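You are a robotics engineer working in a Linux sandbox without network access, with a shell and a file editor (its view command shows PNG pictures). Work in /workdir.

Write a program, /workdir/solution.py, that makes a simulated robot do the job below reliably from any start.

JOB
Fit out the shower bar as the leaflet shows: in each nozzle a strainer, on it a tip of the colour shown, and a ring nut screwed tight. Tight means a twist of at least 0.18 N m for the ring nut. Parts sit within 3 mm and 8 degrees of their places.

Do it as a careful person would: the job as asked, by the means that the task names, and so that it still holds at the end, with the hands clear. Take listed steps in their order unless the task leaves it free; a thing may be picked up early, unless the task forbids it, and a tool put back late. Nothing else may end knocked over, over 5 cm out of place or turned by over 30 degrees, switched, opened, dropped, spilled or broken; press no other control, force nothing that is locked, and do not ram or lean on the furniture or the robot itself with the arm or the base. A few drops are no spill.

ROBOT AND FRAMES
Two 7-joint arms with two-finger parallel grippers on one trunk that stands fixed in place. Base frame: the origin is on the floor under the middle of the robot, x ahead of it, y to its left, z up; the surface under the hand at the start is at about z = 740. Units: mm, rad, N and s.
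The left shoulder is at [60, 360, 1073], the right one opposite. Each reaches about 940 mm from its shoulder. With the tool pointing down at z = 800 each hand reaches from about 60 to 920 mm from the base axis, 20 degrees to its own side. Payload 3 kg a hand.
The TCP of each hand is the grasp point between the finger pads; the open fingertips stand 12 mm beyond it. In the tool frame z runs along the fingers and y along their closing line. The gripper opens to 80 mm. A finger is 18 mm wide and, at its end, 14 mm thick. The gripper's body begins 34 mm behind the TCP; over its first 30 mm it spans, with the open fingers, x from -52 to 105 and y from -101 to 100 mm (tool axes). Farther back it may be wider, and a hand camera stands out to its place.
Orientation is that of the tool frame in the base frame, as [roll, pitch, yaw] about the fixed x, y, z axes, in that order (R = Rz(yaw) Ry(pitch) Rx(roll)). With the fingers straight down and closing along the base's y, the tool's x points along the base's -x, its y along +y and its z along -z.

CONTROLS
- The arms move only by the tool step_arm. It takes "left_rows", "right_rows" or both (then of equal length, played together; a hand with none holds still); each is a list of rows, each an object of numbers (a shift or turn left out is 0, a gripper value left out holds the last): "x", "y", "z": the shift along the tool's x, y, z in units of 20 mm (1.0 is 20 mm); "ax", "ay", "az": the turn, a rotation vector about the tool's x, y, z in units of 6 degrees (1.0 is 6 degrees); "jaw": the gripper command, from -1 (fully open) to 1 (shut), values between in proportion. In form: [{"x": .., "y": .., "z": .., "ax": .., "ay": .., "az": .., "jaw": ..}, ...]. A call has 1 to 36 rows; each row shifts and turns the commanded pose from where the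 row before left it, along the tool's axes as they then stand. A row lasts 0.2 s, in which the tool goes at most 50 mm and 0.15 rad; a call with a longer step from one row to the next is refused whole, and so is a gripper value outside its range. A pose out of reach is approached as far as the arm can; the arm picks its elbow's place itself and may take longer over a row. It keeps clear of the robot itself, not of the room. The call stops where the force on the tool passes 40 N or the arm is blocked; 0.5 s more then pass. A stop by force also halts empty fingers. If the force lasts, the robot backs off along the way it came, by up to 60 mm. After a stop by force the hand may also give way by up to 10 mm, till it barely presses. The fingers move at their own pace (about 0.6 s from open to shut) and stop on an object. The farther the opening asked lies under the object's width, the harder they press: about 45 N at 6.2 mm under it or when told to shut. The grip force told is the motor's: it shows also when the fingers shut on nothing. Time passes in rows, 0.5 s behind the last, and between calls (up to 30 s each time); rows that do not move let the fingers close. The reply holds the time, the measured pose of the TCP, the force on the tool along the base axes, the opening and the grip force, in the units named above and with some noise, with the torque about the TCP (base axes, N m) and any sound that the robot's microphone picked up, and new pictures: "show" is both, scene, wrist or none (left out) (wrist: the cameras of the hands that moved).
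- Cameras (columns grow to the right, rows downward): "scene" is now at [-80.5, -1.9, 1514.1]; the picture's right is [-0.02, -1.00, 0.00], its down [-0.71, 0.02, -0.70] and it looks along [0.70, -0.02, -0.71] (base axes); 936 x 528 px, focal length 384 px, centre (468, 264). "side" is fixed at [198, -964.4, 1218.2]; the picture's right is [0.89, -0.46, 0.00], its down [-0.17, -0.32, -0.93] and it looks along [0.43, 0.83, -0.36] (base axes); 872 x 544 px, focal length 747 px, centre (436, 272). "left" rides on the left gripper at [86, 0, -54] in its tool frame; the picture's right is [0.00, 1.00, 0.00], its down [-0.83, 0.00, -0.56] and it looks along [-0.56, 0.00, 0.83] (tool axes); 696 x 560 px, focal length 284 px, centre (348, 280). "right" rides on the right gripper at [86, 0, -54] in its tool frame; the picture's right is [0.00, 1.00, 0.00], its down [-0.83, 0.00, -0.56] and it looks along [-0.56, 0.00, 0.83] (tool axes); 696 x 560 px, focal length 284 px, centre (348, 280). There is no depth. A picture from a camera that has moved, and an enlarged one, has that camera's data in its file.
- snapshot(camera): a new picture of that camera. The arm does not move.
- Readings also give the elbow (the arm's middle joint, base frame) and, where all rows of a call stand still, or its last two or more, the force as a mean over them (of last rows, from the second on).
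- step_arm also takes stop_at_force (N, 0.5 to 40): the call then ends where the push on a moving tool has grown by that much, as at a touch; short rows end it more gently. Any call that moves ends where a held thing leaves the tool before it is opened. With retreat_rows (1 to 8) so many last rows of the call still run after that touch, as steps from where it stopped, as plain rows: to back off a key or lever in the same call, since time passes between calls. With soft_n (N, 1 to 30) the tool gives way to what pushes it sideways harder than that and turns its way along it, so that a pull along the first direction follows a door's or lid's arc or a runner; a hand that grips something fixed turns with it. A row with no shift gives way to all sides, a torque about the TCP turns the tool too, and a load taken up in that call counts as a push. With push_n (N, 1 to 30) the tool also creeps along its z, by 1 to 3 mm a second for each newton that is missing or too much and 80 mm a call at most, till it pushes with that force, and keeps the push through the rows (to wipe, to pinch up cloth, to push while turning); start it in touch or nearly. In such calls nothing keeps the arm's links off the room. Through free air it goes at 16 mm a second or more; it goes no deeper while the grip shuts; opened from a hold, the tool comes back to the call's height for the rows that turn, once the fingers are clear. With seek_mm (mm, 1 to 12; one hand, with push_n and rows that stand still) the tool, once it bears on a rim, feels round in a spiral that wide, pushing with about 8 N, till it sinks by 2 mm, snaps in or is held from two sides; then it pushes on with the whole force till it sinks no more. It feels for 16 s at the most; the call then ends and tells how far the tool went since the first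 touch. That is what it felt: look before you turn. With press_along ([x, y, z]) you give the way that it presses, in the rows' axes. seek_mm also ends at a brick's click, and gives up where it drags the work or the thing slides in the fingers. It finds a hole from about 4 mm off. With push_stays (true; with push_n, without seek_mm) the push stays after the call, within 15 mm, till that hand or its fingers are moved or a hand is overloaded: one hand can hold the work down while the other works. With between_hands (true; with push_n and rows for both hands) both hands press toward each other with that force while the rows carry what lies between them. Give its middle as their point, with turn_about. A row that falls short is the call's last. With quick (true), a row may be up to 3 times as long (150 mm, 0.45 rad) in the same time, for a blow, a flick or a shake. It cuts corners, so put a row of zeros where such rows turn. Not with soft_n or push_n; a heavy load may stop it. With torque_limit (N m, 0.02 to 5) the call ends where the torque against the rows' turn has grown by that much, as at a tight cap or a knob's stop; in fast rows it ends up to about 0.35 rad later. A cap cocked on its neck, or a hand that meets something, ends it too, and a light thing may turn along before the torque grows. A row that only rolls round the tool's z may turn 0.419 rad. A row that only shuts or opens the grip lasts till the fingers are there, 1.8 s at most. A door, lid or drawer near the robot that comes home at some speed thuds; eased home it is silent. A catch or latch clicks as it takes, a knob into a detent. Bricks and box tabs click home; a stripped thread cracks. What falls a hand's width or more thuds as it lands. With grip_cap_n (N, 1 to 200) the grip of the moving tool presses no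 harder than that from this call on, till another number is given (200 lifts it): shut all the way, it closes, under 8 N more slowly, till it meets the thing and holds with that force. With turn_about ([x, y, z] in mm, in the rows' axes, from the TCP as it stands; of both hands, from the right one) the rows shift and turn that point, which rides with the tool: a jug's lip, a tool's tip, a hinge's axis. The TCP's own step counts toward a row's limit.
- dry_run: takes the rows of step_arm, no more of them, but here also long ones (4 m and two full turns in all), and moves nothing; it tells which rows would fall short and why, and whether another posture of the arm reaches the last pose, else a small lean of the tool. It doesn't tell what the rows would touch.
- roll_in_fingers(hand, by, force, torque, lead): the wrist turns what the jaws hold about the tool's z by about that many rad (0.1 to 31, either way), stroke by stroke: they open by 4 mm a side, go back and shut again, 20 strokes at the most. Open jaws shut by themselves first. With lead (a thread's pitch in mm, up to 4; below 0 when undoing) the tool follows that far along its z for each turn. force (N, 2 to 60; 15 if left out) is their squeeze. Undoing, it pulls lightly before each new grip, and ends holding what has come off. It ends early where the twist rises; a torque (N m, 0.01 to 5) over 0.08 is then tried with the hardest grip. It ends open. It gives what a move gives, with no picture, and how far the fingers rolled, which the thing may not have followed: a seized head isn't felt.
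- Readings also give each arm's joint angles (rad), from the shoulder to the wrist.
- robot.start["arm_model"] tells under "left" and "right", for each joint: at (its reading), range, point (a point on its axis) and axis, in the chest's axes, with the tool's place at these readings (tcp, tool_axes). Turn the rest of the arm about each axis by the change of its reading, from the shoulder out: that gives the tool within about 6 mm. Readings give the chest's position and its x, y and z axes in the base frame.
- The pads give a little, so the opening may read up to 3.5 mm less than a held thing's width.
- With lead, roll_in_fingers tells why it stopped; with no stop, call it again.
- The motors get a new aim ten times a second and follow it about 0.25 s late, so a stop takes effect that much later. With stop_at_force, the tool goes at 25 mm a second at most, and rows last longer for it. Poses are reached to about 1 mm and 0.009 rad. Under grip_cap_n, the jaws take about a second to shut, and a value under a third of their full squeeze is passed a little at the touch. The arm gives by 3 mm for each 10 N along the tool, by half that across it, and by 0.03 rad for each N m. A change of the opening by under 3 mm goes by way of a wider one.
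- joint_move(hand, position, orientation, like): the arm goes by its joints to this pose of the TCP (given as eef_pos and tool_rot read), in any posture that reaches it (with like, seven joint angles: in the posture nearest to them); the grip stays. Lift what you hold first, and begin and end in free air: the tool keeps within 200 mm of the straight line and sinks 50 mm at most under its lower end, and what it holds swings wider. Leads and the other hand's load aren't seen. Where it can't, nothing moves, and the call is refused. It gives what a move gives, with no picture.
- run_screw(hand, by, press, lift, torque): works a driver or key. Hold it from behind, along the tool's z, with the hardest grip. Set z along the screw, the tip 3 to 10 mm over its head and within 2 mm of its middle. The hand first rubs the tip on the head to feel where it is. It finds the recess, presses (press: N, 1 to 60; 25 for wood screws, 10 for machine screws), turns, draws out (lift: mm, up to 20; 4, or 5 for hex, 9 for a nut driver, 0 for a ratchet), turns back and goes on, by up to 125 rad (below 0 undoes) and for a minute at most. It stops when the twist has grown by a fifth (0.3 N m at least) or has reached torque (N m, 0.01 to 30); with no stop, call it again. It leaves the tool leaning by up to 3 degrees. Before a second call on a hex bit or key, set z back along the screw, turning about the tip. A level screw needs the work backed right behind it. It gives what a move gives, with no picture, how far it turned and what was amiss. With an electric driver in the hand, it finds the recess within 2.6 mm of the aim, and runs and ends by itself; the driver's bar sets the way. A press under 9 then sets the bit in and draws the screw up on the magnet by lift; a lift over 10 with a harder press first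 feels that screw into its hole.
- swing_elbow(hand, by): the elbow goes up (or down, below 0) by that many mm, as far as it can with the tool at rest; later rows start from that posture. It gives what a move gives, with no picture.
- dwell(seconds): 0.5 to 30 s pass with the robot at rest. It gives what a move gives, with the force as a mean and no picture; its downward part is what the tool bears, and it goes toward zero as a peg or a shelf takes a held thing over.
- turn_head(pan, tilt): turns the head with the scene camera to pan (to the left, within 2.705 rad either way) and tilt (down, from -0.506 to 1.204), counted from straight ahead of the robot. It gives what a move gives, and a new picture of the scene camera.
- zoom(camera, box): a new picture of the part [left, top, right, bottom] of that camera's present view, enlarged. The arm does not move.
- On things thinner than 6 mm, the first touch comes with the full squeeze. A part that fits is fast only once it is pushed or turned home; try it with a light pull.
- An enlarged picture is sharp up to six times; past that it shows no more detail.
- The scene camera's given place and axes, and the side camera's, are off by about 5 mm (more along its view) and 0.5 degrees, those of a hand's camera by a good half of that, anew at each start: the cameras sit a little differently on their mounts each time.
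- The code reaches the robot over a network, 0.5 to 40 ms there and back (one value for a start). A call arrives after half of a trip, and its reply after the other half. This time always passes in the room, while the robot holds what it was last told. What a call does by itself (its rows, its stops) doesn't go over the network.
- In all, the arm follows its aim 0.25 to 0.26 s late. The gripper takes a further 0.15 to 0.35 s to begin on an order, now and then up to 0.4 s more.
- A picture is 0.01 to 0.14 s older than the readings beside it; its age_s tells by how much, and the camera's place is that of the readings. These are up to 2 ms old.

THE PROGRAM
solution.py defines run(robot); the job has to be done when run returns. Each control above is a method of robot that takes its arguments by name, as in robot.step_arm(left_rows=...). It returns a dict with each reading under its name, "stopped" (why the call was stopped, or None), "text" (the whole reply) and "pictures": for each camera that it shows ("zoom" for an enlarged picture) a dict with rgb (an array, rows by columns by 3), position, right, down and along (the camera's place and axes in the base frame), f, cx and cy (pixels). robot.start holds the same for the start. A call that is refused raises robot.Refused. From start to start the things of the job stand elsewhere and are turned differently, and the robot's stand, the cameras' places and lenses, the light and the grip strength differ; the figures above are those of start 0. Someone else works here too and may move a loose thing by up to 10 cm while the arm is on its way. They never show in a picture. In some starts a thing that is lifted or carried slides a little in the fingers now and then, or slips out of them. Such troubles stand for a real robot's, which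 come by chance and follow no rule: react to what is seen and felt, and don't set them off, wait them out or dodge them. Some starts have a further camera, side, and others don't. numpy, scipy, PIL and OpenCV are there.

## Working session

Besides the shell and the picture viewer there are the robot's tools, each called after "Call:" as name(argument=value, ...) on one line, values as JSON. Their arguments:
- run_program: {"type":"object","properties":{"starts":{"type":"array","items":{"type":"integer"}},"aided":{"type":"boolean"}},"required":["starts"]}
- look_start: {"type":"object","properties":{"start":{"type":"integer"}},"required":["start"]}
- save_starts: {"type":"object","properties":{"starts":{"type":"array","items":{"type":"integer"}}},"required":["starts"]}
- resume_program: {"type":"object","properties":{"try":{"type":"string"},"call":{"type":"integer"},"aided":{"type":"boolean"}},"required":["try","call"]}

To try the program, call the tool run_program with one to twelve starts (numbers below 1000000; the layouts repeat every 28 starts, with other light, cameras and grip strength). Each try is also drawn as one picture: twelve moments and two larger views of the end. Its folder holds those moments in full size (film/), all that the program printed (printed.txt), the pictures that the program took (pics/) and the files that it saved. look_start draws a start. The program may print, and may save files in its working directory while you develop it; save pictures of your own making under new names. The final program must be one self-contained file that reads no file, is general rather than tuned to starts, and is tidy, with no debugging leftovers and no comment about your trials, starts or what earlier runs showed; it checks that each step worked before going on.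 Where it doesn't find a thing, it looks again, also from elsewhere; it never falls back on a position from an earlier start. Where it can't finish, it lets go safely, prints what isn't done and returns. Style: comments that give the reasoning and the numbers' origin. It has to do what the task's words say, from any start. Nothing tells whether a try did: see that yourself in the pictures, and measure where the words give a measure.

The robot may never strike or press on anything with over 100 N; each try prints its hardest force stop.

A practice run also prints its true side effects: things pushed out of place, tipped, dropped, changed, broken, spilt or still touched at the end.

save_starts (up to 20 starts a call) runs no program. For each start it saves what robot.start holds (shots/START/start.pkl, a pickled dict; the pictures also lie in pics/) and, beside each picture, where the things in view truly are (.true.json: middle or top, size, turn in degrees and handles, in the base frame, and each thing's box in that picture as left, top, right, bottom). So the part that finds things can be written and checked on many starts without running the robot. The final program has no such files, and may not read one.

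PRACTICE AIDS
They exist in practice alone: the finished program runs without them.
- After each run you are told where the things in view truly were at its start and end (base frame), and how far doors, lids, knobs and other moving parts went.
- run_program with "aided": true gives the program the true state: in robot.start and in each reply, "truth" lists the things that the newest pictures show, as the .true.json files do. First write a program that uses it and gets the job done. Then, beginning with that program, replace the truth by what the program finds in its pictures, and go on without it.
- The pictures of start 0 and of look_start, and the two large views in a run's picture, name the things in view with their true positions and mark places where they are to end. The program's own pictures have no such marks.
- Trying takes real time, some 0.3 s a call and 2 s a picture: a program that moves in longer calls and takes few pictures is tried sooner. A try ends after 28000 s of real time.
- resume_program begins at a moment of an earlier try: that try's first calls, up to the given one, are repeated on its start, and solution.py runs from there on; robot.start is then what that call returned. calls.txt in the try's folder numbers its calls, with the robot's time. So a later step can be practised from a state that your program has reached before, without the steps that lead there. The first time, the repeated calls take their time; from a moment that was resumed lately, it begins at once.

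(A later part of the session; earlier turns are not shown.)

```bash
cd /workdir && cat src/40_bench.py src/60_plan.py
```

```text
# ---------------------------------------------------------------------------------------------
# What stands on the bench
# ---------------------------------------------------------------------------------------------

NOZZLE_Z = BENCH_Z + 68.0
NOZZLE_PITCH = 70.0
# Height of a part's foot over the nozzle's rim once it is in its place. The nut first rests on
# the thread, and two turns of 2 mm bring it down to its stop.
SEAT = {STRAINER: -22.5, TIP: 8.7, NUT: -5.2}
NUT_TIGHT = -9.3
# A part is let go this far over its seat and drops home by itself. For the strainer that keeps the
# fingertips, which reach below its collar, off the nozzle.
RELEASE = {STRAINER: 6.0, TIP: 1.0, NUT: 1.0}


@dataclass
class Block:
    """Something in the way: a box on the bench, grown sideways by `rounding`. Its top may slope
    up along its own x."""
    centre: np.ndarray
    angle: float
    half: tuple
    top: float
    rounding: float = 0.0
    slope: float = 0.0

    def roof(self, x):
        return self.top + self.slope * np.clip(x + self.half[0], 0, 2 * self.half[0])

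    def clearance(self, points):
        local = (points - self.centre) @ turn(self.angle * UP)
        aside = np.linalg.norm(np.maximum(abs(local[:, :2]) - self.half, 0), axis=1) - self.rounding
        above = (points[:, 2] - self.roof(local[:, 0])) / math.hypot(1, self.slope)
        if self.slope:
            return float(np.maximum(aside + np.minimum(above, 0) * (aside <= 0), above).min())
        outside = np.hypot(np.maximum(aside, 0), np.maximum(above, 0))
        return float(np.where((aside > 0) | (above > 0), outside, np.maximum(aside, above)).min())

    def hull(self, margin):
        ring = np.array([heading(a) for a in (np.arange(12) + 0.5) * 30 * DEG])
        rim = np.sign(ring) * [*self.half, 0] + ring * (self.rounding + margin)
        lid = rim + np.outer(self.roof(rim[:, 0]) + margin - BENCH_Z, UP)
        return at_height(self.centre, BENCH_Z) + np.concatenate([rim, lid]) @ turn(self.angle * UP).T


def block_of(part):
    top = part.hoops(part.shape.section)[:, 2].max()
    half = part.shape.height / 2 * math.sin(part.tilt)
    return Block(part.middle, math.atan2(part.axis[1], part.axis[0]), (half, 0), top, part.shape.radius + 1)


@dataclass
class Fixture:
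    """Where a big thing stands. Its own x runs away from the robot, its y along its length."""
    centre: np.ndarray
    angle: float

    def point(self, x, y, z=BENCH_Z):
        return at_height(self.centre + turn(self.angle * UP) @ [x, y, 0], z)

    def block(self, x, y, half, height, slope=0.0):
        return Block(self.point(x, y), self.angle, half, BENCH_Z + height, slope=slope)


def find_fixture(views, colour, levels, inside, outside, x_range, max_angle, known=()):
    """Lay a pattern of boxes (x0, x1, y0, y1) on a plan of the bench: those `inside` should have
    the colour at all the levels, those `outside` not. The `known` blocks are left out. Returns the
    best place and its score, 1 for a full match."""
    cell, half = 2.0, np.array([130, 270])
    x, y = np.meshgrid(np.arange(x_range[0] - half[0], x_range[1] + half[0], cell),
                       np.arange(-850, 850, cell), indexing='ij')
    coloured, seen = np.zeros(x.shape), np.zeros(x.shape)
    for view in views:
        mask, match, visible = view.mask(colour), True, True
        hidden = view.hidden | view.cover([block.hull(2.0) for block in known])
        for z in levels:
            points = np.stack([x, y, np.full_like(x, z)], -1)
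            column, row = np.moveaxis(np.clip(view.camera.project(points), 0, view.size - 1).astype(int), -1, 0)
            visible = visible & view.shows(points) & ~hidden[row, column]
            match = match & mask[row, column]
        coloured += match & visible
        seen += visible
    plan = ((2 * coloured - seen) / np.maximum(seen, 1)).astype(np.float32)

    u, v = np.meshgrid(*(np.arange(-h, h + 1, cell) for h in half), indexing='ij')
    best = (None, -1.0)
    for angle in np.arange(-max_angle, max_angle + 0.1, 1.5) * DEG:
        a, b = u * math.cos(angle) + v * math.sin(angle), v * math.cos(angle) - u * math.sin(angle)
        yes, no = (sum((a >= x0) & (a < x1) & (b >= y0) & (b < y1) for x0, x1, y0, y1 in boxes)
                   for boxes in (inside, outside))
        pattern = (yes / yes.sum() - no / no.sum()) / 2
        scores = cv2.matchTemplate(plan, pattern.astype(np.float32), cv2.TM_CCORR)
        at = np.unravel_index(scores.argmax(), scores.shape)
        if scores[at] > best[1]:
            best = Fixture(np.array([x[at] + half[0], y[at] + half[1], BENCH_Z]), angle), float(scores[at])
    return best


class Bench:
    """The fixtures, the loose parts as last seen, and what sits on each nozzle."""

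    def __init__(self):
        self.bar = self.leaflet = self.holder = None
        self.loose = []
        self.ghosts = []                 # sightings that a close look did not bear out
        self.stacks = [[] for _ in range(5)]

    def nozzle(self, index):
        """The nozzle as a part whose foot is the middle of its rim; counted from the robot's right."""
        return Part('steel', self.bar.point(0, (index - 2) * NOZZLE_PITCH, NOZZLE_Z), UP)

    def fitted(self):
        return [part for stack in self.stacks for part in stack]

    # --- the fixtures ---

    def find_bar(self, views):
        """By its two green clamps, 64 x 22 mm, 48 high and 352 apart. Good to about 10 mm."""
        ends = (-176, 176)
        around = [(x - 8, x + 8, y - 11, y + 11) for x in (-38, 38) for y in ends]
        around += [(-32, 32, y + side - 5, y + side + 5) for y in ends for side in (-16, 16)]
        bar, score = find_fixture(views, 'green', (BENCH_Z + 7, BENCH_Z + 44),
                                  [(-27, 27, y - 7, y + 7) for y in ends], around, (500, 950), 15)
        self.bar = bar if score > 0.2 else None

    def find_leaflet_and_holder(self, views):
        """The leaflet by its pale lower edge, 418 mm long, behind the bar; then the white holder."""
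        self.leaflet = self.holder = None
        x = self.bar.centre[0]
        leaflet, score = find_fixture(
            views, 'pale', (BENCH_Z + 2,), [(2, 22, -209, 209)],
            [(-22, -2, -209, 209), (2, 14, -260, -215), (2, 14, 215, 260)], (x + 40, x + 300), 30, self.fixed_blocks())
        self.leaflet = leaflet if score > 0.3 else None
        around = [(-32, -22, -115, 115), (22, 32, -115, 115), (-20, 20, -140, -117), (-20, 20, 117, 140)]
        holder, score = find_fixture(views, 'pale', (BENCH_Z + 5, BENCH_Z + 14), [(-20, 20, -115, 115)],
                                     around, (400, 950), 30, self.fixed_blocks())
        self.holder = holder if score > 0.5 else None

    def fixed_blocks(self, colour=None):
        """The fixtures, or those of them that show this colour. Nearly all show black somewhere."""
        bar = self.bar
        blocks = [(bar.block(0, 0, (16.8, 200), 34), ''), (bar.block(0, 0, (13, 200), 42), ''),     # pipe
                  (bar.block(0, -209, (19, 9), 44), 'yellow red'),                                  # brass cap
                  (bar.block(0, 203, (25, 3), 50), '')]                                             # flange
        blocks += [(bar.block(0, y, (32, 11), 52), 'green') for y in (-176, 176)]                   # clamps
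        blocks += [(Block(self.nozzle(i).foot, 0, (0, 0), NOZZLE_Z, 13), '') for i in range(5)]
        if self.leaflet:                                       # 263 mm high, leaning back by 29 degrees
            blocks.append((self.leaflet.block(70, 0, (75, 216), 0, 1 / math.tan(29 * DEG)), 'green red yellow blue'))
        if self.holder and colour != 'black':
            blocks.append((self.holder.block(0, 0, (21, 117), 15), ''))
        return [block for block, colours in blocks if colour in (None, 'black') or colour in colours]

    def blocks(self, but=()):
        """All that a hand has to keep clear of. The wall runs 700 mm left of the bar's middle."""
        wall = self.bar.block(0, 790, (900, 100), 1000)
        return self.fixed_blocks() + [wall] + [block_of(p) for p in self.loose + self.fitted() if p not in but]

    def has_room(self, point):
        """On this bench's top, which reaches from 490 mm before the bar to 330 behind it."""
        x, y, _ = (point - self.bar.centre) @ turn(self.bar.angle * UP)
        return -490 < x < 320 and abs(y) < 635

    # --- the loose parts ---

    def blind(self, view, colour=None):
        """Where the view tells nothing of loose parts (of this colour)."""
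        blocks = self.fixed_blocks(colour) + [block_of(p) for p in self.fitted() if colour in (None, p.colour)]
        return view.hidden | view.cover([block.hull(2.0) for block in blocks])

    def sightings(self, view, colour):
        """Patches of the colour with about a part's size, taken for upright parts."""
        shape, blind = SHAPE[colour], self.blind(view, colour)
        rim = cv2.dilate(np.pad(blind, 1, constant_values=True).astype(np.uint8), np.ones((5, 5)))[1:-1, 1:-1] > 0
        height = np.mean([z for _, z in shape.lumps[0]]) if shape is STRAINER else 0.45 * shape.height
        for patch in view.patches(colour, blind):
            spot = view.camera.on_level(pixels_of(patch).mean(0), BENCH_Z + height)
            if not self.has_room(spot):
                continue
            part = Part(colour, at_height(spot, BENCH_Z), UP)
            outline = view.outline(part)
            if 0.3 < patch.sum() / max(outline.sum(), 1) < 2.2 and outline[patch].mean() > 0.45:
                cut_off = (patch & rim).any()
                part.doubt = 2.5 / view.camera.scale(spot) + cut_off * shape.radius
                yield part

    def update(self, view):
        """Take in a wide view: better places, new parts, and parts that are no longer there."""
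        in_the_open = ~self.blind(view)
        for colour in SHAPE:
            for sighting in self.sightings(view, colour):
                def gap(part):
                    return length((part.core - sighting.core) * LEVEL) - part.doubt - sighting.doubt
                known = min((p for p in self.loose + self.ghosts if p.colour == colour), key=gap, default=None)
                if known is None or gap(known) > 9:
                    self.loose.append(sighting)
                elif sighting.doubt < known.doubt:
                    known.take_pose(sighting)
            mask = view.mask(colour)
            others = view.cover([block_of(p).hull(0) for p in self.loose if p.colour != colour])
            for part in [p for p in self.loose if p.colour == colour and view.shows(p.core, 15)]:
                outline = view.outline(part)
                if (view.camera.scale(part.core) > 0.7 and (in_the_open & ~others)[outline].mean() > 0.8
                        and mask[outline].mean() < 0.05):
                    self.loose.remove(part)


# ---------------------------------------------------------------------------------------------
# Choosing grips
# ---------------------------------------------------------------------------------------------

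# The TCP's height over a standing part's foot: the pads then hold the strainer's collar, the
# tip's body clear of its flange, and the nut's upper half.
GRIP_STANDING = {STRAINER: 33.0, TIP: 20.0, NUT: 22.0}
# The same along a fallen part, far enough from the foot for the fingers to clear the bench once
# the part has been stood up.
GRIP_FALLEN = {STRAINER: 28.0, TIP: 16.0, NUT: 19.0}
# Let go at a smaller tilt than this, a part drops back onto its foot (about half its tipping angle).
RIGHTS_ITSELF = {STRAINER: 5 * DEG, TIP: 27 * DEG, NUT: 25 * DEG}
STANDING = 12 * DEG
SCREW_GRIP = 18.0
LEAST_GAP = 2.5                          # the arm strays from its path by up to 2 mm
LEANS = [0.0] + [sign * a * DEG for a in range(7, 57, 7) for sign in (-1, 1)]
TURNS = [0.0] + [sign * a * DEG for a in range(15, 196, 15) for sign in (-1, 1)]


@dataclass
class Move:
    """Pick a part up, and fit it on a nozzle or (with none given) stand it on a free spot."""
    cost: float
    arm: Arm
    part: Part
    pick: Pose
    opening: float
    put: Pose = None
    nozzle: int = None


def in_hand(part, tcp, axes):
    """The part in the tool frame."""
    return Part(part.colour, (part.foot - tcp) @ axes, part.axis @ axes)


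def held_at(held, tcp, axes):
    return held.moved(tcp, axes)


def righting_lean(held):
    """The lean of the hand at which the held part stands upright."""
    return -math.atan2(held.axis[0], -held.axis[2])


def release_opening(shape):
    return 2 * shape.radius + 12


class Planner:
    """Looks for poses that the arm reaches and that keep the whole hand clear of everything.

    Costs are in rough units of "awkwardness": ten degrees of lean cost 1, a stop on the bench on
    the way costs 7, and a gap under 9 mm costs the more the narrower it is.
    """

    def __init__(self, crew):
        self.crew, self.bench = crew, crew.bench
        self.failed = []                 # (arm, pose) that looked possible and were not

    def cost(self, arm, pose, opening, blocks):
        skin = hand_skin(opening)
        if (not self.crew.can_work(arm, pose) or pose.carry(skin)[:, 2].min() < BENCH_Z + 1.9
                or any(arm is a and length(pose.tcp - p.tcp) + 100 * math.hypot(pose.yaw - p.yaw, pose.lean - p.lean) < 20
                       for a, p in self.failed)):
            return math.inf
        gap = clearance(pose, skin, blocks)
        return math.inf if gap < LEAST_GAP else abs(pose.lean) / (10 * DEG) + 0.15 * max(0.0, 9 - gap) ** 2

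    def stance(self, arm, pose_at, yaws, opening, blocks):
        """The cheapest of the poses at these yaws, which come in order of preference."""
        best = math.inf, None
        for rank, yaw in enumerate(yaws):
            pose = pose_at(yaw)
            if 0.04 * rank + abs(pose.lean) / (10 * DEG) < best[0]:
                cost = 0.04 * rank + self.cost(arm, pose, opening, blocks)
                best = (cost, pose) if cost < best[0] else best
        return best

    @staticmethod
    def all_yaws(arm, point):
        return [arm.azimuth(point) + turned for turned in TURNS]

    @staticmethod
    def grip_pose(part, yaw, lean):
        along = (GRIP_STANDING if part.tilt < STANDING else GRIP_FALLEN)[part.shape]
        tcp = part.foot + along * part.axis
        closing = heading(yaw + math.pi / 2)
        tcp = tcp + closing * ((part.middle - tcp) @ closing)
        fingertips = 12 * math.cos(lean) + 9.5 * abs(math.sin(lean))
        return Pose(at_height(tcp, max(tcp[2], BENCH_Z + 2 + fingertips)), yaw, lean)

    def pick(self, arm, part, lean, blocks, yaws=None):
        """(cost, pose, opening). Where room is short, the fingers open less wide."""
        best = math.inf, None, None
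        for extra, play in ((0.0, 7), (1.5, 4)):
            for group in [self.all_yaws(arm, part.foot)] if yaws is None else [[yaw] for yaw in yaws]:
                if extra < best[0]:
                    opening = round(np.ptp(part.hoops(part.shape.section) @ heading(group[0] + math.pi / 2)) + 2 * play)
                    cost, pose = self.stance(arm, lambda yaw: self.grip_pose(part, yaw, lean), group, opening, blocks)
                    best = (cost + extra, pose, opening) if cost + extra < best[0] else best
        return best

    def can_pick(self, part, blocks):
        return any(self.pick(arm, part, lean, blocks)[0] < 8 for lean in LEANS[:9] for arm in self.crew.arms)

    def direct(self, part, index):
        """From where it stands straight onto the nozzle. The hand may turn about the vertical on
        the way, but has to keep its lean for the part to stay upright."""
        best = Move(math.inf, None, part, None, 0)
        if part.tilt > STANDING:
            return best
        tcp = self.bench.nozzle(index).foot + (SEAT[part.shape] + GRIP_STANDING[part.shape] + RELEASE[part.shape]) * UP
        at_part = self.bench.blocks([part])
        at_nozzle = [b for b in self.bench.blocks([part]) if b.rounding == 0 or length((b.centre - tcp) * LEVEL) > 10]
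        for lean in LEANS[:11]:
            for arm in self.crew.arms:
                if 2 * abs(lean) / (10 * DEG) >= best.cost:
                    return best
                put_cost, put = self.stance(arm, lambda yaw: Pose(tcp, yaw, lean), self.all_yaws(arm, tcp),
                                            release_opening(part.shape), at_nozzle)
                if put_cost < best.cost:
                    cost, pick, opening = self.pick(arm, part, lean, at_part)
                    cost += put_cost + length(tcp - arm.shoulder) / 1000
                    if cost < best.cost:
                        best = Move(cost, arm, part, pick, opening, put, index)
        return best

    def free_spots(self, near, but=()):
        """Places that both hands reach upright, the roomiest first."""
        blocks, spots = self.bench.blocks(but), []
        for x in range(430, 680, 30):
            for y in range(-240, 241, 30):
                spot = np.array([x, y, BENCH_Z + 5])
                if all(self.crew.can_work(arm, Pose(spot, arm.azimuth(spot))) for arm in self.crew.arms):
                    room = min(block.clearance(spot[None]) for block in blocks)
                    spots.append((min(room, 120) - 0.04 * length(spot - near), room, at_height(spot, BENCH_Z)))
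        return [spot for _, room, spot in sorted(spots, key=lambda entry: -entry[0]) if room > 30][:3]

    def set_down(self, arm, held, spots, blocks):
        """(cost, pose) that stands the held part on the bench. Where the hand cannot lean that
        far, the part is laid on its side, to be stood up from there with a new grip."""
        hoops, upright = held.hoops(held.shape.section), righting_lean(held)
        options = []
        if abs(held.axis[1]) < math.sin(15 * DEG):
            for short in np.arange(0, RIGHTS_ITSELF[held.shape], 2 * DEG):
                options.append((short / (5 * DEG), upright - math.copysign(short, upright)))
            flat = upright - math.copysign(90 * DEG, upright)
            options += [(12 + short / (5 * DEG), flat - math.copysign(short, flat))
                        for short in np.arange(0, 26, 5) * DEG]
        else:                            # held end to end: it lies on its side at any lean
            options = [(12.0, lean) for lean in LEANS[:5]]
        best = math.inf, None
        for extra, lean in options:
            for spot in spots:
                def pose_at(yaw):
                    axes = tool_axes(yaw, lean)
                    return Pose(at_height(spot - axes @ held.middle, BENCH_Z - (hoops @ axes[2]).min()), yaw, lean)
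                if abs(lean) < 65 * DEG and extra + abs(lean) / (10 * DEG) < best[0]:
                    if pose_at(0).carry(hand_skin(40))[:, 2].min() > BENCH_Z + 2:
                        cost, pose = self.stance(arm, pose_at, self.all_yaws(arm, spot), 56, blocks)
                        best = (cost + extra, pose) if cost + extra < best[0] else best
        return best

    def relay(self, part):
        """To a free spot, where either hand can take it afresh; a fallen part is stood up on the
        way. For that the fingers close across it, and the hand then tips over by the part's tilt."""
        best = Move(math.inf, None, part, None, 0)
        blocks, spots = self.bench.blocks([part]), self.free_spots(part.foot, [part])
        lying = STANDING < part.tilt < math.pi - STANDING
        bearing = math.atan2(part.axis[1], part.axis[0])
        for lean in np.arange(-52, 29, 4) * DEG if part.tilt > STANDING else LEANS:
            for arm in self.crew.arms:
                # Across the part if it can be; if not, end to end, just to get it into the open.
                for quarters in ((0,), (2,), (1, 3)) if lying else (None,):
                    if 7 + abs(lean) / (10 * DEG) + 12 * (quarters == (1, 3)) >= best.cost:
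                        continue
                    yaws = quarters and [wrap(bearing + k * math.pi / 2, arm.middle_yaw(part.foot)) for k in quarters]
                    cost, pick, opening = self.pick(arm, part, lean, blocks, yaws)
                    cost += 7 + length(part.foot - arm.shoulder) / 1000
                    if cost < best.cost:
                        cost += self.set_down(arm, in_hand(part, pick.tcp, pick.axes), spots, blocks)[0]
                        best = Move(cost, arm, part, pick, opening) if cost < best.cost else best
        return best

    def strokes(self, index):
        """(arm, pose at the start of a stroke, its angle) for screwing: the longest clockwise
        stroke to be had, with the hand upright if it can be."""
        tcp = self.bench.nozzle(index).foot + (NUT_TIGHT + SCREW_GRIP) * UP
        blocks = [b for b in self.bench.blocks() if b.rounding == 0 or length((b.centre - tcp) * LEVEL) > 10]
        best, step = (0.0, None), 10 * DEG
        for lean in LEANS[:11]:
            for arm in sorted(self.crew.arms, key=lambda arm: length(tcp - arm.shoulder)):
                worth = 1 / (1 + abs(lean) / (30 * DEG))
                run = 0
                for yaw in arm.middle_yaw(tcp) + np.arange(-14, 15) * step if 28 * worth > best[0] else ():
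                    pose = Pose(tcp, yaw, lean)
                    run = run + 1 if self.cost(arm, pose, 50, blocks) < abs(lean) / (10 * DEG) + 2.5 else 0
                    if run > 3 and (run - 1) * worth > best[0]:
                        best = (run - 1) * worth, (arm, pose, (run - 1) * step)
        return best[1]
```

```bash
cd /workdir && cat src/50_moves.py src/70_job.py
```

```text
# ---------------------------------------------------------------------------------------------
# Getting about and getting one's bearings
# ---------------------------------------------------------------------------------------------

CRUISE_Z = NOZZLE_Z + 31 + 13            # the top of a fitted tip, and room to spare


class Trouble(Exception):
    """A step did not go as planned. The job looks again and plans anew."""


class GiveUp(Exception):
    """There is no safe way to go on."""


class Crew:
    """The two arms at the bench. One works while the other waits out of its way."""

    def __init__(self, robot):
        self.robot = robot
        self.arms = [Arm(robot, 'right'), Arm(robot, 'left')]
        self.bench = Bench()

    @staticmethod
    def parking(arm):
        return Pose(np.array([400.0, 400.0 * arm.sign, 1020.0]))

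    def can_work(self, arm, pose, spare=1.0):
        other = self.arms[arm is self.arms[0]]
        return arm.reaches(pose, spare) and length((pose.tcp - self.parking(other).tcp) * LEVEL) > 300

    def is_parked(self, arm):
        return arm is None or length(arm.tcp - self.parking(arm).tcp) < 20

    def park(self, arm):
        if not self.is_parked(arm):
            self.route(arm, self.parking(arm))

    def travel(self, arm, goal, **options):
        self.park(self.arms[arm is self.arms[0]])
        self.route(arm, goal, **options)

    @staticmethod
    def lifted(pose, skin):
        """The pose, raised if need be till the hand and its load pass over all but the leaflet."""
        return pose.shifted(UP * max(0.0, CRUISE_Z - pose.carry(skin)[:, 2].min()))

    def route(self, arm, goal, skin=None, opening=None):
        """Straight up, across, and straight down to the goal. Where the way across would graze
        the leaflet or the wall or leave the arm's reach, it is taken nearer to the robot."""
        skin = hand_skin(round(max(arm.opening, opening or 0))) if skin is None else skin
        start, end = self.lifted(arm.pose, skin), self.lifted(goal, skin)
        tall = [block for block in self.bench.blocks() if block.slope or block.top > CRUISE_Z] if self.bench.bar else []
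        need = min(12, clearance(start, skin, tall) - 1, clearance(end, skin, tall) - 1)
        for pull in range(0, 301, 50):
            corners = [start] + [Pose(at_height(p.tcp - pull * heading(arm.azimuth(p.tcp)) * (p.tcp[0] > 550),
                                                max(start.tcp[2], end.tcp[2]) if pull else p.tcp[2]), p.yaw, p.lean)
                                 for p in (start, end)] + [end]
            steps = [step for a, b in zip(corners, corners[1:]) for step in a.steps_to(b, 40)]
            if all(arm.reaches(step, 0) and clearance(step, skin, tall) >= need for step in steps):
                break
        else:
            corners = [start, Pose(self.parking(arm).tcp, start.yaw, start.lean),
                       Pose(self.parking(arm).tcp, end.yaw, end.lean), end]
        # The fingers change their opening only once they are up and clear.
        if opening is not None and abs(opening - arm.opening) > 3:
            stop = arm.follow([start]) or arm.follow(corners[1:] + [goal], opening=opening)
        else:
            stop = arm.follow(corners + [goal])
        self.check(arm, goal, stop)

    @staticmethod
    def check(arm, goal, stop):
        if stop:
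            raise Trouble(stop)
        if length(arm.tcp - goal.tcp) > 8 or length(rotvec(goal.axes @ arm.axes.T)) > 0.04:
            raise Trouble(f'the {arm.side} arm does not reach its pose')

    def vantage(self, arm, point, height, turned=0.0, lean=0.0):
        """A free pose with the TCP that high over the point, or as near to that as there is one.
        `turned` counts from the arm's own direction."""
        skin, blocks = hand_skin(80), self.bench.blocks()
        pose = Pose(point + height * UP, arm.azimuth(point) + turned, lean)
        for _ in range(25):
            if self.can_work(arm, pose) and clearance(pose, skin, blocks) > 15:
                return pose
            pose = pose.shifted(UP * 5 - 15 * heading(arm.azimuth(pose.tcp)))
        raise Trouble(f'the {arm.side} hand finds no place to look from')

    def nearest_arm(self, point):
        return min(self.arms, key=lambda arm: length(point - arm.shoulder))

    # --- the first look round ---

    def get_bearings(self):
        """Find the fixtures and the parts, and set both hand cameras true on the way."""
        pictures = []
        for x, y in ((600, 230), (480, 230), (700, 180)):
            for arm in self.arms:
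                self.route(arm, Pose(np.array([x, y * arm.sign, 1060.0])), opening=80)
                pictures.append((arm, arm.snapshot()))
                if len(pictures) <= 2:
                    arm.wood = wood_tint(arm.view(pictures[-1][1], 80))
            self.bench.find_bar([arm.view(picture, 80) for arm, picture in pictures])
            if self.bench.bar:
                break
        else:
            raise GiveUp('the shower bar is not to be seen')
        self.bench.find_leaflet_and_holder([arm.view(picture, 80) for arm, picture in pictures])
        for arm in self.arms:
            self.calibrate(arm)
        views = [arm.view(picture, 80) for arm, picture in pictures]
        self.bench.find_leaflet_and_holder(views)
        for view in views:
            self.bench.update(view)

    def calibrate(self, arm):
        """Find how the camera sits on the hand, and just where the bar is.

        The camera is some 3 mm and 0.3 degrees off its told place, and a tip has under 1 mm of
        play. Seen with the hand turned and leant both ways, from near and far, the nozzles' rims
        stay in one place only if the mount is right.
        """
        bar, own = self.bench.bar, 2 + arm.sign
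        rims = []                        # (nozzle, camera as told, pixel of the rim's middle)
        slack = np.array([3, 3, 3, 0.01, 0.01, 0.01, 20, 20, 4, 0.1])

        def rim_at(q, index):
            return Fixture(bar.centre + q[6:9], bar.angle + q[9]).point(0, (index - 2) * NOZZLE_PITCH, NOZZLE_Z + q[8])

        def misses(q):
            return np.concatenate([(told.remounted(q[:6]).project(rim_at(q, i)) - pixel) / told.scale(rim_at(q, i))
                                   for i, told, pixel in rims] + [np.zeros(0)])

        q = np.zeros(10)
        for height, turned, lean in ((170, 0, 0), (50, 0, 0), (60, 80, -20), (70, 80, 20), (70, -80, 20), (60, -80, -20)):
            self.travel(arm, self.vantage(arm, rim_at(q, own), height, turned * DEG, lean * DEG))
            roam = 14 if height > 100 else 7
            for index in range(5) if height > 100 else (own, own + arm.sign):
                picture = arm.zoom(rim_at(q, index), 18 + roam)
                view = arm.view(picture, arm.opening)
                rim, support = fit_part([view], Part('steel', rim_at(q, index), UP), (20, 20, 3, 0, 0, 0), roam)
                if support > 0.3:
                    rims.append((index, arm.told_camera(picture), view.camera.project(rim.foot)))
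            q = least_squares(lambda q: np.append(misses(q), 0.1 * q / slack), q, x_scale=slack,
                              loss='soft_l1', f_scale=0.3).x
            arm.mount = q[:6]
        if len(rims) < 9 or np.median(abs(misses(q))) > 0.3:
            raise GiveUp(f'the {arm.side} camera does not see the nozzles clearly')
        # The first arm says where the bar is; the other's figures are shifted to agree with it.
        if arm is self.arms[0]:
            self.bench.bar = Fixture(at_height(rim_at(q, 2), BENCH_Z), bar.angle + q[9])
        arm.offset = arm.offset + self.bench.nozzle(own).foot - rim_at(q, own)
        return q, misses(q)


def wood_tint(view):
    """Wood fills most of the bench's near half, so the median there is its tint."""
    x, y = np.meshgrid(np.arange(450, 800, 10.0), np.arange(-450, 400, 10.0))
    points = np.stack([x, y, np.full_like(x, BENCH_Z)], -1).reshape(-1, 3)
    return np.median(sample(view.tint, view.camera.project(points[view.shows(points)])), 0)


# ---------------------------------------------------------------------------------------------
# The job
# ---------------------------------------------------------------------------------------------

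# The leaflet's steps 2 to 6: which parts go on which nozzles, and as which layer.
LEAFLET = [('green', (0, 1, 2, 3, 4), 0), ('red', (0, 4), 1), ('yellow', (1, 3), 1), ('blue', (2,), 1),
           ('black', (0, 1, 2, 3, 4), 2)]
NAME = {'green': 'strainer', 'red': 'red tip', 'yellow': 'yellow tip', 'blue': 'blue tip', 'black': 'ring nut'}
SEEN = 0.3                               # edge support: right poses give 0.4 and more, wrong ones under 0.2
SQUEEZE = 20                             # N: firm, and the pads do not yet tip a part over their edge
# Stopped no higher than this over its seat, a part is past the edge of what it goes into or onto.
ENTERED = {STRAINER: 10.0, TIP: 3.2, NUT: 2.6}
THREAD_PITCH = 2.0


class Job:

    def __init__(self, robot):
        self.robot = robot
        self.crew = Crew(robot)
        self.bench = self.crew.bench
        self.planner = Planner(self.crew)
        self.tight = set()
        self.held = self.holder = None   # the part in the fingers (tool frame), and the arm that has it
        self.last_at = np.array([600.0, 0.0, BENCH_Z])       # where to look first for a missing part

    # --- what is left to do ---

    def open_nozzles(self, colour):
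        return [i for c, nozzles, layer in LEAFLET if c == colour for i in nozzles if len(self.bench.stacks[i]) <= layer]

    def missing(self):
        return [colour for colour in SHAPE
                if sum(p.colour == colour for p in self.bench.loose) < len(self.open_nozzles(colour))]

    def left_to_do(self):
        return ([f'no {NAME[colour]} on nozzle {i + 1}' for colour in SHAPE for i in self.open_nozzles(colour)]
                + [f'nut {i + 1} is not tight' for i in range(5) if len(self.bench.stacks[i]) == 3 and i not in self.tight])

    def run(self):
        try:
            self.crew.get_bearings()
            # A smooth run takes about 25 steps.
            for _ in range(90):
                if not self.left_to_do():
                    break
                try:
                    self.step()
                except Trouble as trouble:
                    print(trouble)
                    self.free_hands()
        except (Trouble, GiveUp, self.robot.Refused) as reason:
            print('Stopping:', reason)
        self.stand_back()
        print('Not done (nozzles from the right): ' + ', '.join(self.left_to_do()) if self.left_to_do()
              else 'The shower bar is fitted out.')

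    def step(self):
        for index, stack in enumerate(self.bench.stacks):
            if len(stack) == 3 and index not in self.tight:
                return self.screw(index)
        if self.missing():
            self.search()
        move = self.next_move()
        if self.fetch(move):
            self.put_down() if move.nozzle is None else self.fit(move)

    def next_move(self):
        colour = next(colour for colour, _, _ in LEAFLET if self.open_nozzles(colour))
        for part in self.soon_walled_in(colour):
            move = self.planner.relay(part)
            if move.arm:
                return move
        # Like parts go to the nozzles in their order from right to left, which spares the
        # hand-overs; the easiest pair comes first.
        nozzles = self.open_nozzles(colour)
        parts = sorted((p for p in self.bench.loose if p.colour == colour), key=lambda p: p.doubt)[:len(nozzles)]
        parts.sort(key=lambda p: p.foot[1])
        moves = [self.planner.direct(part, index) for part, index in zip(parts, nozzles)]
        best = min(moves, key=lambda move: move.cost + 0.5 * self.crew.is_parked(move.arm))
        if best.cost > 8:
            # Going by way of the bench helps only a part that is not yet standing free.
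            best = min([best] + [self.planner.relay(part) for part in parts if not self.stands_free(part)],
                       key=lambda move: move.cost)
        if best.arm:
            return best
        hemmed_in = [p for p in self.bench.loose if p not in parts or len(parts) > 1]
        for part in sorted(hemmed_in, key=lambda p: min(length(p.middle - q.middle) for q in parts if q is not p))[:3]:
            move = self.planner.relay(part)
            if move.arm and not self.stands_free(part):
                return move
        raise GiveUp(f'no hand can get at a {NAME[colour]}')

    def stands_free(self, part):
        blocks = self.bench.blocks([part])
        return part.tilt < STANDING and all(
            self.planner.pick(arm, part, 0.0, blocks)[0] < 1 and self.planner.pick(arm, part, -21 * DEG, blocks)[0] < 4
            for arm in self.crew.arms)

    def soon_walled_in(self, colour):
        """Parts for later steps that stand so near the bar that the fitted ones would be in the
        hand's way. They are taken out while that can still be done."""
        nozzles = [self.bench.nozzle(i).foot for i in range(5)]
        fitted = [Block(at, 0, (0, 0), NOZZLE_Z + height, radius) for at in nozzles for height, radius in ((31, 9), (21, 19))]
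        return [part for part in self.bench.loose
                if part.colour != colour and colour != 'black' and part.tilt < STANDING
                and min(length((part.foot - at) * LEVEL) for at in nozzles) < 130
                and not self.planner.can_pick(part, self.bench.fixed_blocks() + fitted)]

    # --- finding parts ---

    def search(self):
        """Look over the bench, from near the last trouble outwards, till no part is missing:
        first facing the bar, then along it from either side."""
        self.bench.ghosts.clear()
        points = [self.bench.bar.point(x, y) for x in (-330, -170, -10) for y in (-450, -150, 150, 450)]
        points = [at_height(self.last_at, BENCH_Z)] + sorted(points, key=lambda point: length(point - self.last_at))
        for turned in (0, 80, -80):
            for point in points:
                arm = self.crew.nearest_arm(point)
                self.crew.travel(arm, self.crew.vantage(arm, point, 260, turned * DEG), opening=80)
                self.bench.update(arm.look())
                if not self.missing():
                    return
        raise GiveUp('nowhere to be seen: ' + ', '.join(NAME[colour] for colour in self.missing()))

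    def examine(self, part):
        """Look closely from two sides at a part that is not as expected, and note how it lies."""
        arm = self.crew.nearest_arm(part.foot)
        for sides in ((-45, 45), (-110, 0), (0, 110)):
            views, patches = [], []
            for turned in sides:
                self.crew.travel(arm, self.crew.vantage(arm, part.core, 100, turned * DEG, -7 * DEG), opening=80)
                view = arm.look(part.core, 48)
                scale, expected = view.camera.scale(part.core), view.camera.project(part.core)
                found = [(length(pixels_of(patch).mean(0) - expected) / scale, patch)
                         for patch in view.patches(part.colour, self.bench.blind(view, part.colour))
                         if patch.sum() > (0.8 * part.shape.radius * scale) ** 2]
                views.append(view)
                patches += [min(found, key=lambda entry: entry[0])[1]] if found else []
            fits = [fit_part(views, part, (3, 3, 3, 0.1, 0.1, 0.1), 5)]
            fits += [any_pose(views, patches, part.colour)] if len(patches) == 2 else []
            seen, support = max(fits, key=lambda fit: fit[1])
            if support > SEEN - 0.03:
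                part.take_pose(seen)
                self.bench.loose = [p for p in self.bench.loose
                                    if p.colour != part.colour or length(p.core - part.core) > 14] + [part]
                return
            if not patches:
                break
        self.bench.loose.remove(part)
        self.bench.ghosts.append(part)

    # --- handling parts ---

    def fetch(self, move):
        """Pick the part up. Returns False if it is not as the plan took it to be."""
        arm, part, pick, skin = move.arm, move.part, move.pick, hand_skin(move.opening)
        self.last_at, planned = part.foot, part.copy()

        def follow_part():
            pose = self.planner.grip_pose(part, pick.yaw, pick.lean)
            free = clearance(pose, skin, self.bench.blocks([part])) > LEAST_GAP - 1
            return pose if free and arm.reaches(pose, 0.3) and part.axis @ planned.axis > 0.98 else None

        # Someone may have moved it, or set another part beside it: a wide look from above first.
        self.reach(arm, self.crew.lifted(pick, skin), pick, opening=move.opening)
        self.bench.update(arm.look())
        if part not in self.bench.loose or not follow_part():
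            return False
        self.reach(arm, follow_part().shifted(40 * UP), pick, straight=True)
        view = arm.look(part.middle, 32)
        seen, support = fit_part([view], part, (4, 4, 0.15, 0.005, 0.005, 0.2), 6)
        if part.shape is NUT and part.tilt < STANDING:       # upside down, it has the same outline
            flipped = Part(part.colour, seen.foot + NUT.height * seen.axis, -seen.axis)
            support *= support > fit_part([view], flipped, (1, 1, 0.15, 0, 0, 0), 2)[1]
        if support < SEEN:
            self.examine(part)
            return False
        part.take_pose(seen)
        pick = follow_part()
        if not pick:
            return False

        self.reach(arm, pick.shifted(30 * UP), pick, straight=True)
        if arm.slide(-30 * UP, 4, stop_at_force=5):
            part.doubt = 5.0
            self.planner.failed.append((arm, pick))
            raise Trouble(f'the hand met something on its way down to a {NAME[part.colour]}')
        arm.settle(pick)
        arm.grip(0, SQUEEZE)
        if arm.opening < 10:
            part.doubt = 5.0
            raise Trouble(f'the fingers missed a {NAME[part.colour]}')
        # While the part still rests on the bench its height is known, so one picture tells just
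        # how it sits in the fingers.
        view = arm.look(part.middle, 32)
        seen, support = fit_part([view], part, (1.5, 1.5, 0.15, 0.02, 0.02, 0.15), 3)
        self.held, self.holder = in_hand(seen if support > SEEN else part, view.hand_tcp, view.hand_axes), arm
        self.bench.loose.remove(part)
        if arm.slide(20 * UP, 5):
            raise Trouble(f'the {NAME[part.colour]} did not come up')
        return True

    def reach(self, arm, pose, plan, straight=False, **options):
        """Go to a pose of a plan. If the arm cannot take it, that plan is not tried again."""
        try:
            self.crew.check(arm, pose, arm.follow([pose], 25)) if straight else self.crew.travel(arm, pose, **options)
        except Trouble:
            if not arm.reply['stopped']:
                self.planner.failed.append((arm, plan))
            raise

    def carry(self, pose, plan):
        skin = np.concatenate([hand_skin(round(self.holder.opening)), self.held.hoops(self.held.shape.section, 12)])
        self.reach(self.holder, pose, plan, skin=skin)

    def check_grip(self, view):
        """Bring the held part's pose up to date. If it slips, it sinks or pivots between the pads.
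        Returns False if the picture does not show it about where it was."""
        hand = turn(self.holder.pose.yaw * UP)
        seen, support = fit_part([view], held_at(self.held, view.hand_tcp, view.hand_axes),
                                 (0.3, 0.3, 2.5, 0.01, 0.06, 0), 6, hand, view.hand_tcp - 5 * UP)
        if support > SEEN:
            self.held = in_hand(seen, view.hand_tcp, view.hand_axes)
        return support > SEEN

    def let_go(self):
        """Open and rise straight off the part. Returns it as it was left."""
        arm = self.holder
        part = held_at(self.held, arm.tcp, arm.axes)
        self.held = None
        arm.grip(arm.opening + 14)
        arm.slide(40 * UP, 10)
        return part

    def put_down(self):
        """Stand the held part on a free spot, or lay it there."""
        arm = self.holder
        for final in (False, True):      # planned anew after a look at how it hangs now
            spots = self.planner.free_spots(arm.tcp) if not final else [spot]
            put = self.planner.set_down(arm, self.held, spots, self.bench.blocks())[1]
            if put is None:
                raise GiveUp('no room to put a part down')
            spot = at_height(put.carry(self.held.middle), BENCH_Z)
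            if not final or abs(put.yaw - arm.pose.yaw) + abs(put.lean - arm.pose.lean) > 8 * DEG:
                self.carry(put.shifted(25 * UP), put)
            if not final:
                self.check_grip(arm.look(held_at(self.held, arm.tcp, arm.axes).middle, 32))
        self.reach(arm, put.shifted(8 * UP), put, straight=True)
        arm.settle(put.shifted(8 * UP))
        arm.slide(-9 * UP, 1, stop_at_force=2.5)
        part = self.let_go()
        if part.tilt < RIGHTS_ITSELF[part.shape] + 5 * DEG:
            part = Part(part.colour, at_height(part.foot, BENCH_Z), UP)
        part.doubt = 5.0
        self.last_at = part.foot
        self.bench.loose.append(part)

    def fit(self, move):
        """Put the held part on its nozzle, and see that it sits."""
        arm, index, shape = move.arm, move.nozzle, move.part.shape
        nozzle, stack = self.bench.nozzle(index), self.bench.stacks[index]
        below = stack[-1] if stack else nozzle
        mouth = below.foot[2] + below.shape.height           # where the part's foot first can touch
        seat = NOZZLE_Z + SEAT[shape]

        def over(point, z):
            """The pose that holds the part upright with its foot there."""
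            pose = Pose(np.zeros(3), move.put.yaw, righting_lean(self.held))
            return pose.shifted(at_height(point, z) - pose.carry(self.held.foot))

        self.carry(over(below.foot, mouth + 30), move.put)
        # The arm strays by about as much as a tip has play, so a second go at the same aim often
        # does it; then the aim is varied, most of all along the line of sight.
        for ahead, aside in ((0, 0), (0, 0), (1, 0), (-1, 0), (0, 0.8), (0, -0.8), (2, 0), (-2, 0)):
            view = arm.look(at_height(below.foot, mouth + 22), 44)
            if not self.check_grip(view) or abs(righting_lean(self.held) - move.put.lean) > 8 * DEG:
                raise Trouble(f'the {NAME[move.part.colour]} has shifted in the fingers')
            seen, support = fit_part([view], below, (1, 1, 0.1, 0.01, 0.01, 0), 3, above=showing(below))
            if support < SEEN - 0.05 and stack:
                self.bench.loose.append(stack.pop())
                raise Trouble(f'the {NAME[below.colour]} on nozzle {index + 1} is out of its place')
            target = seen.foot + seen.axis * seen.shape.height if support > SEEN - 0.05 else below.foot
            if shape is NUT:             # it has to pass over both, and can push the tip along
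                target = (target + nozzle.foot) / 2
            # Held part and target come from one picture; only their difference is used.
            target = target + arm.tcp - view.hand_tcp + turn(move.put.yaw * UP) @ [ahead, aside, 0]
            self.reach(arm, over(target, mouth + 3), move.put, straight=True)
            arm.settle(over(target, mouth + 3))
            depth = arm.tcp[2] - over(target, seat + RELEASE[shape]).tcp[2]
            stop = arm.slide(-depth * UP, 1, stop_at_force=3.5)
            if arm.opening < 10:
                raise Trouble(f'the {NAME[move.part.colour]} has dropped')
            if not stop or arm.tcp[2] < over(target, seat + ENTERED[shape]).tcp[2]:
                break
            self.reach(arm, over(target, mouth + 30), move.put, straight=True)
        else:
            raise Trouble(f'the {NAME[move.part.colour]} does not go onto nozzle {index + 1}')

        self.let_go()
        part = Part(move.part.colour, at_height(target, seat), UP)
        self.last_at = part.foot
        seen, support = fit_part([arm.look(part.middle, 32)], part, (0.7, 0.7, 0.7, 0.03, 0.03, 0), 5, above=showing(part))
        if support > SEEN and length(seen.foot - at_height(nozzle.foot, seat)) < 2.8 and seen.tilt < 6 * DEG:
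            stack.append(Part(part.colour, at_height(seen.foot, seat), UP))
        else:
            self.bench.loose.append(part)
            self.examine(part)
            if part in self.bench.loose and length(part.foot - at_height(nozzle.foot, seat)) < 2.5 and part.tilt < 6 * DEG:
                self.bench.loose.remove(part)
                stack.append(part)

    def screw(self, index):
        """Run the nut down with a light grip, then tighten it with a firm one."""
        nut, nozzle = self.bench.stacks[index][2], self.bench.nozzle(index)
        plan = self.planner.strokes(index)
        if plan is None:
            raise GiveUp(f'no hand can turn nut {index + 1}')
        arm, start, stroke = plan
        self.reach(arm, start.shifted(35 * UP), start, opening=50)
        turned, stop = 0.0, None

        def take_hold(yaw, squeeze):
            height = max(NUT_TIGHT, SEAT[NUT] - THREAD_PITCH * turned / (2 * math.pi))
            pose = Pose(start.tcp + (height - NUT_TIGHT) * UP, yaw, start.lean)
            self.crew.check(arm, pose, arm.follow([pose], 6, **({'stop_at_force': 8} if not turned else {})))
            arm.settle(pose)
            arm.grip(0, squeeze)
            if not 30 < arm.opening < 40:
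                raise Trouble(f'the fingers do not find nut {index + 1}')
            return height

        # Running free it takes about 0.02 N m. At 15 N the pads slip at about 0.3 N m, so
        # running into the stop at speed does no harm. Two turns should do; three and a half may.
        while not stop and turned < 7 * math.pi:
            height = take_hold(start.yaw, 15)
            sink = min(THREAD_PITCH * stroke / (2 * math.pi), height - NUT_TIGHT)
            stop = arm.twist(-stroke, sink=sink, torque_limit=0.14)
            turned += start.yaw - arm.pose.yaw
            arm.grip(50)
        torque = 0.0
        if stop:
            # Twice the 0.18 N m asked for, as the torque reading is good to about 0.05 N m.
            take_hold(min(start.yaw, max(arm.pose.yaw, start.yaw - stroke + 0.6)), 35)
            rest = arm.moment[2]
            arm.twist(-0.6, 0.02, torque_limit=0.36)
            torque = abs(arm.moment[2] - rest)
            arm.grip(50)
        arm.slide(40 * UP, 10)
        home = Part(nut.colour, nozzle.foot + NUT_TIGHT * UP, UP)
        seen, support = fit_part([arm.look(home.middle, 32)], home, (0.3, 0.3, 3, 0.03, 0.03, 0), 6)
        if torque > 0.25 and support > SEEN and length(seen.foot - home.foot) < 1.8:
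            self.bench.stacks[index][2] = home
            self.tight.add(index)
        else:
            raise Trouble(f'nut {index + 1} is not home: {turned / (2 * math.pi):.1f} turns, {torque:.2f} N m')

    # --- when something has gone wrong ---

    def free_hands(self):
        """Put down what is still held, and give what has fallen time to come to rest."""
        for _ in range(3):
            if self.held and self.holder.opening < 10:
                self.held, self.last_at = None, self.holder.tcp
                self.robot.dwell(seconds=2.5)
            if not self.held:
                break
            try:
                self.put_down()
            except Trouble as trouble:
                print(trouble)
        else:
            raise GiveUp('a part cannot be put down')
        for arm in self.crew.arms:
            if arm.opening < 40 and arm.reply[arm.side + '_grip_force'] > 3:
                arm.grip(arm.opening + 14)

    def stand_back(self):
        for action in (self.free_hands, *(lambda arm=arm: self.crew.park(arm) for arm in self.crew.arms)):
            try:
                action()
            except (Trouble, GiveUp, self.robot.Refused) as reason:
                print('While standing back:', reason)


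def showing(part):
    """From what height a fitted part shows: a strainer's basket is down in the nozzle."""
    return 20.0 if part.shape is STRAINER else -1.0


def run(robot):
    Job(robot).run()
```

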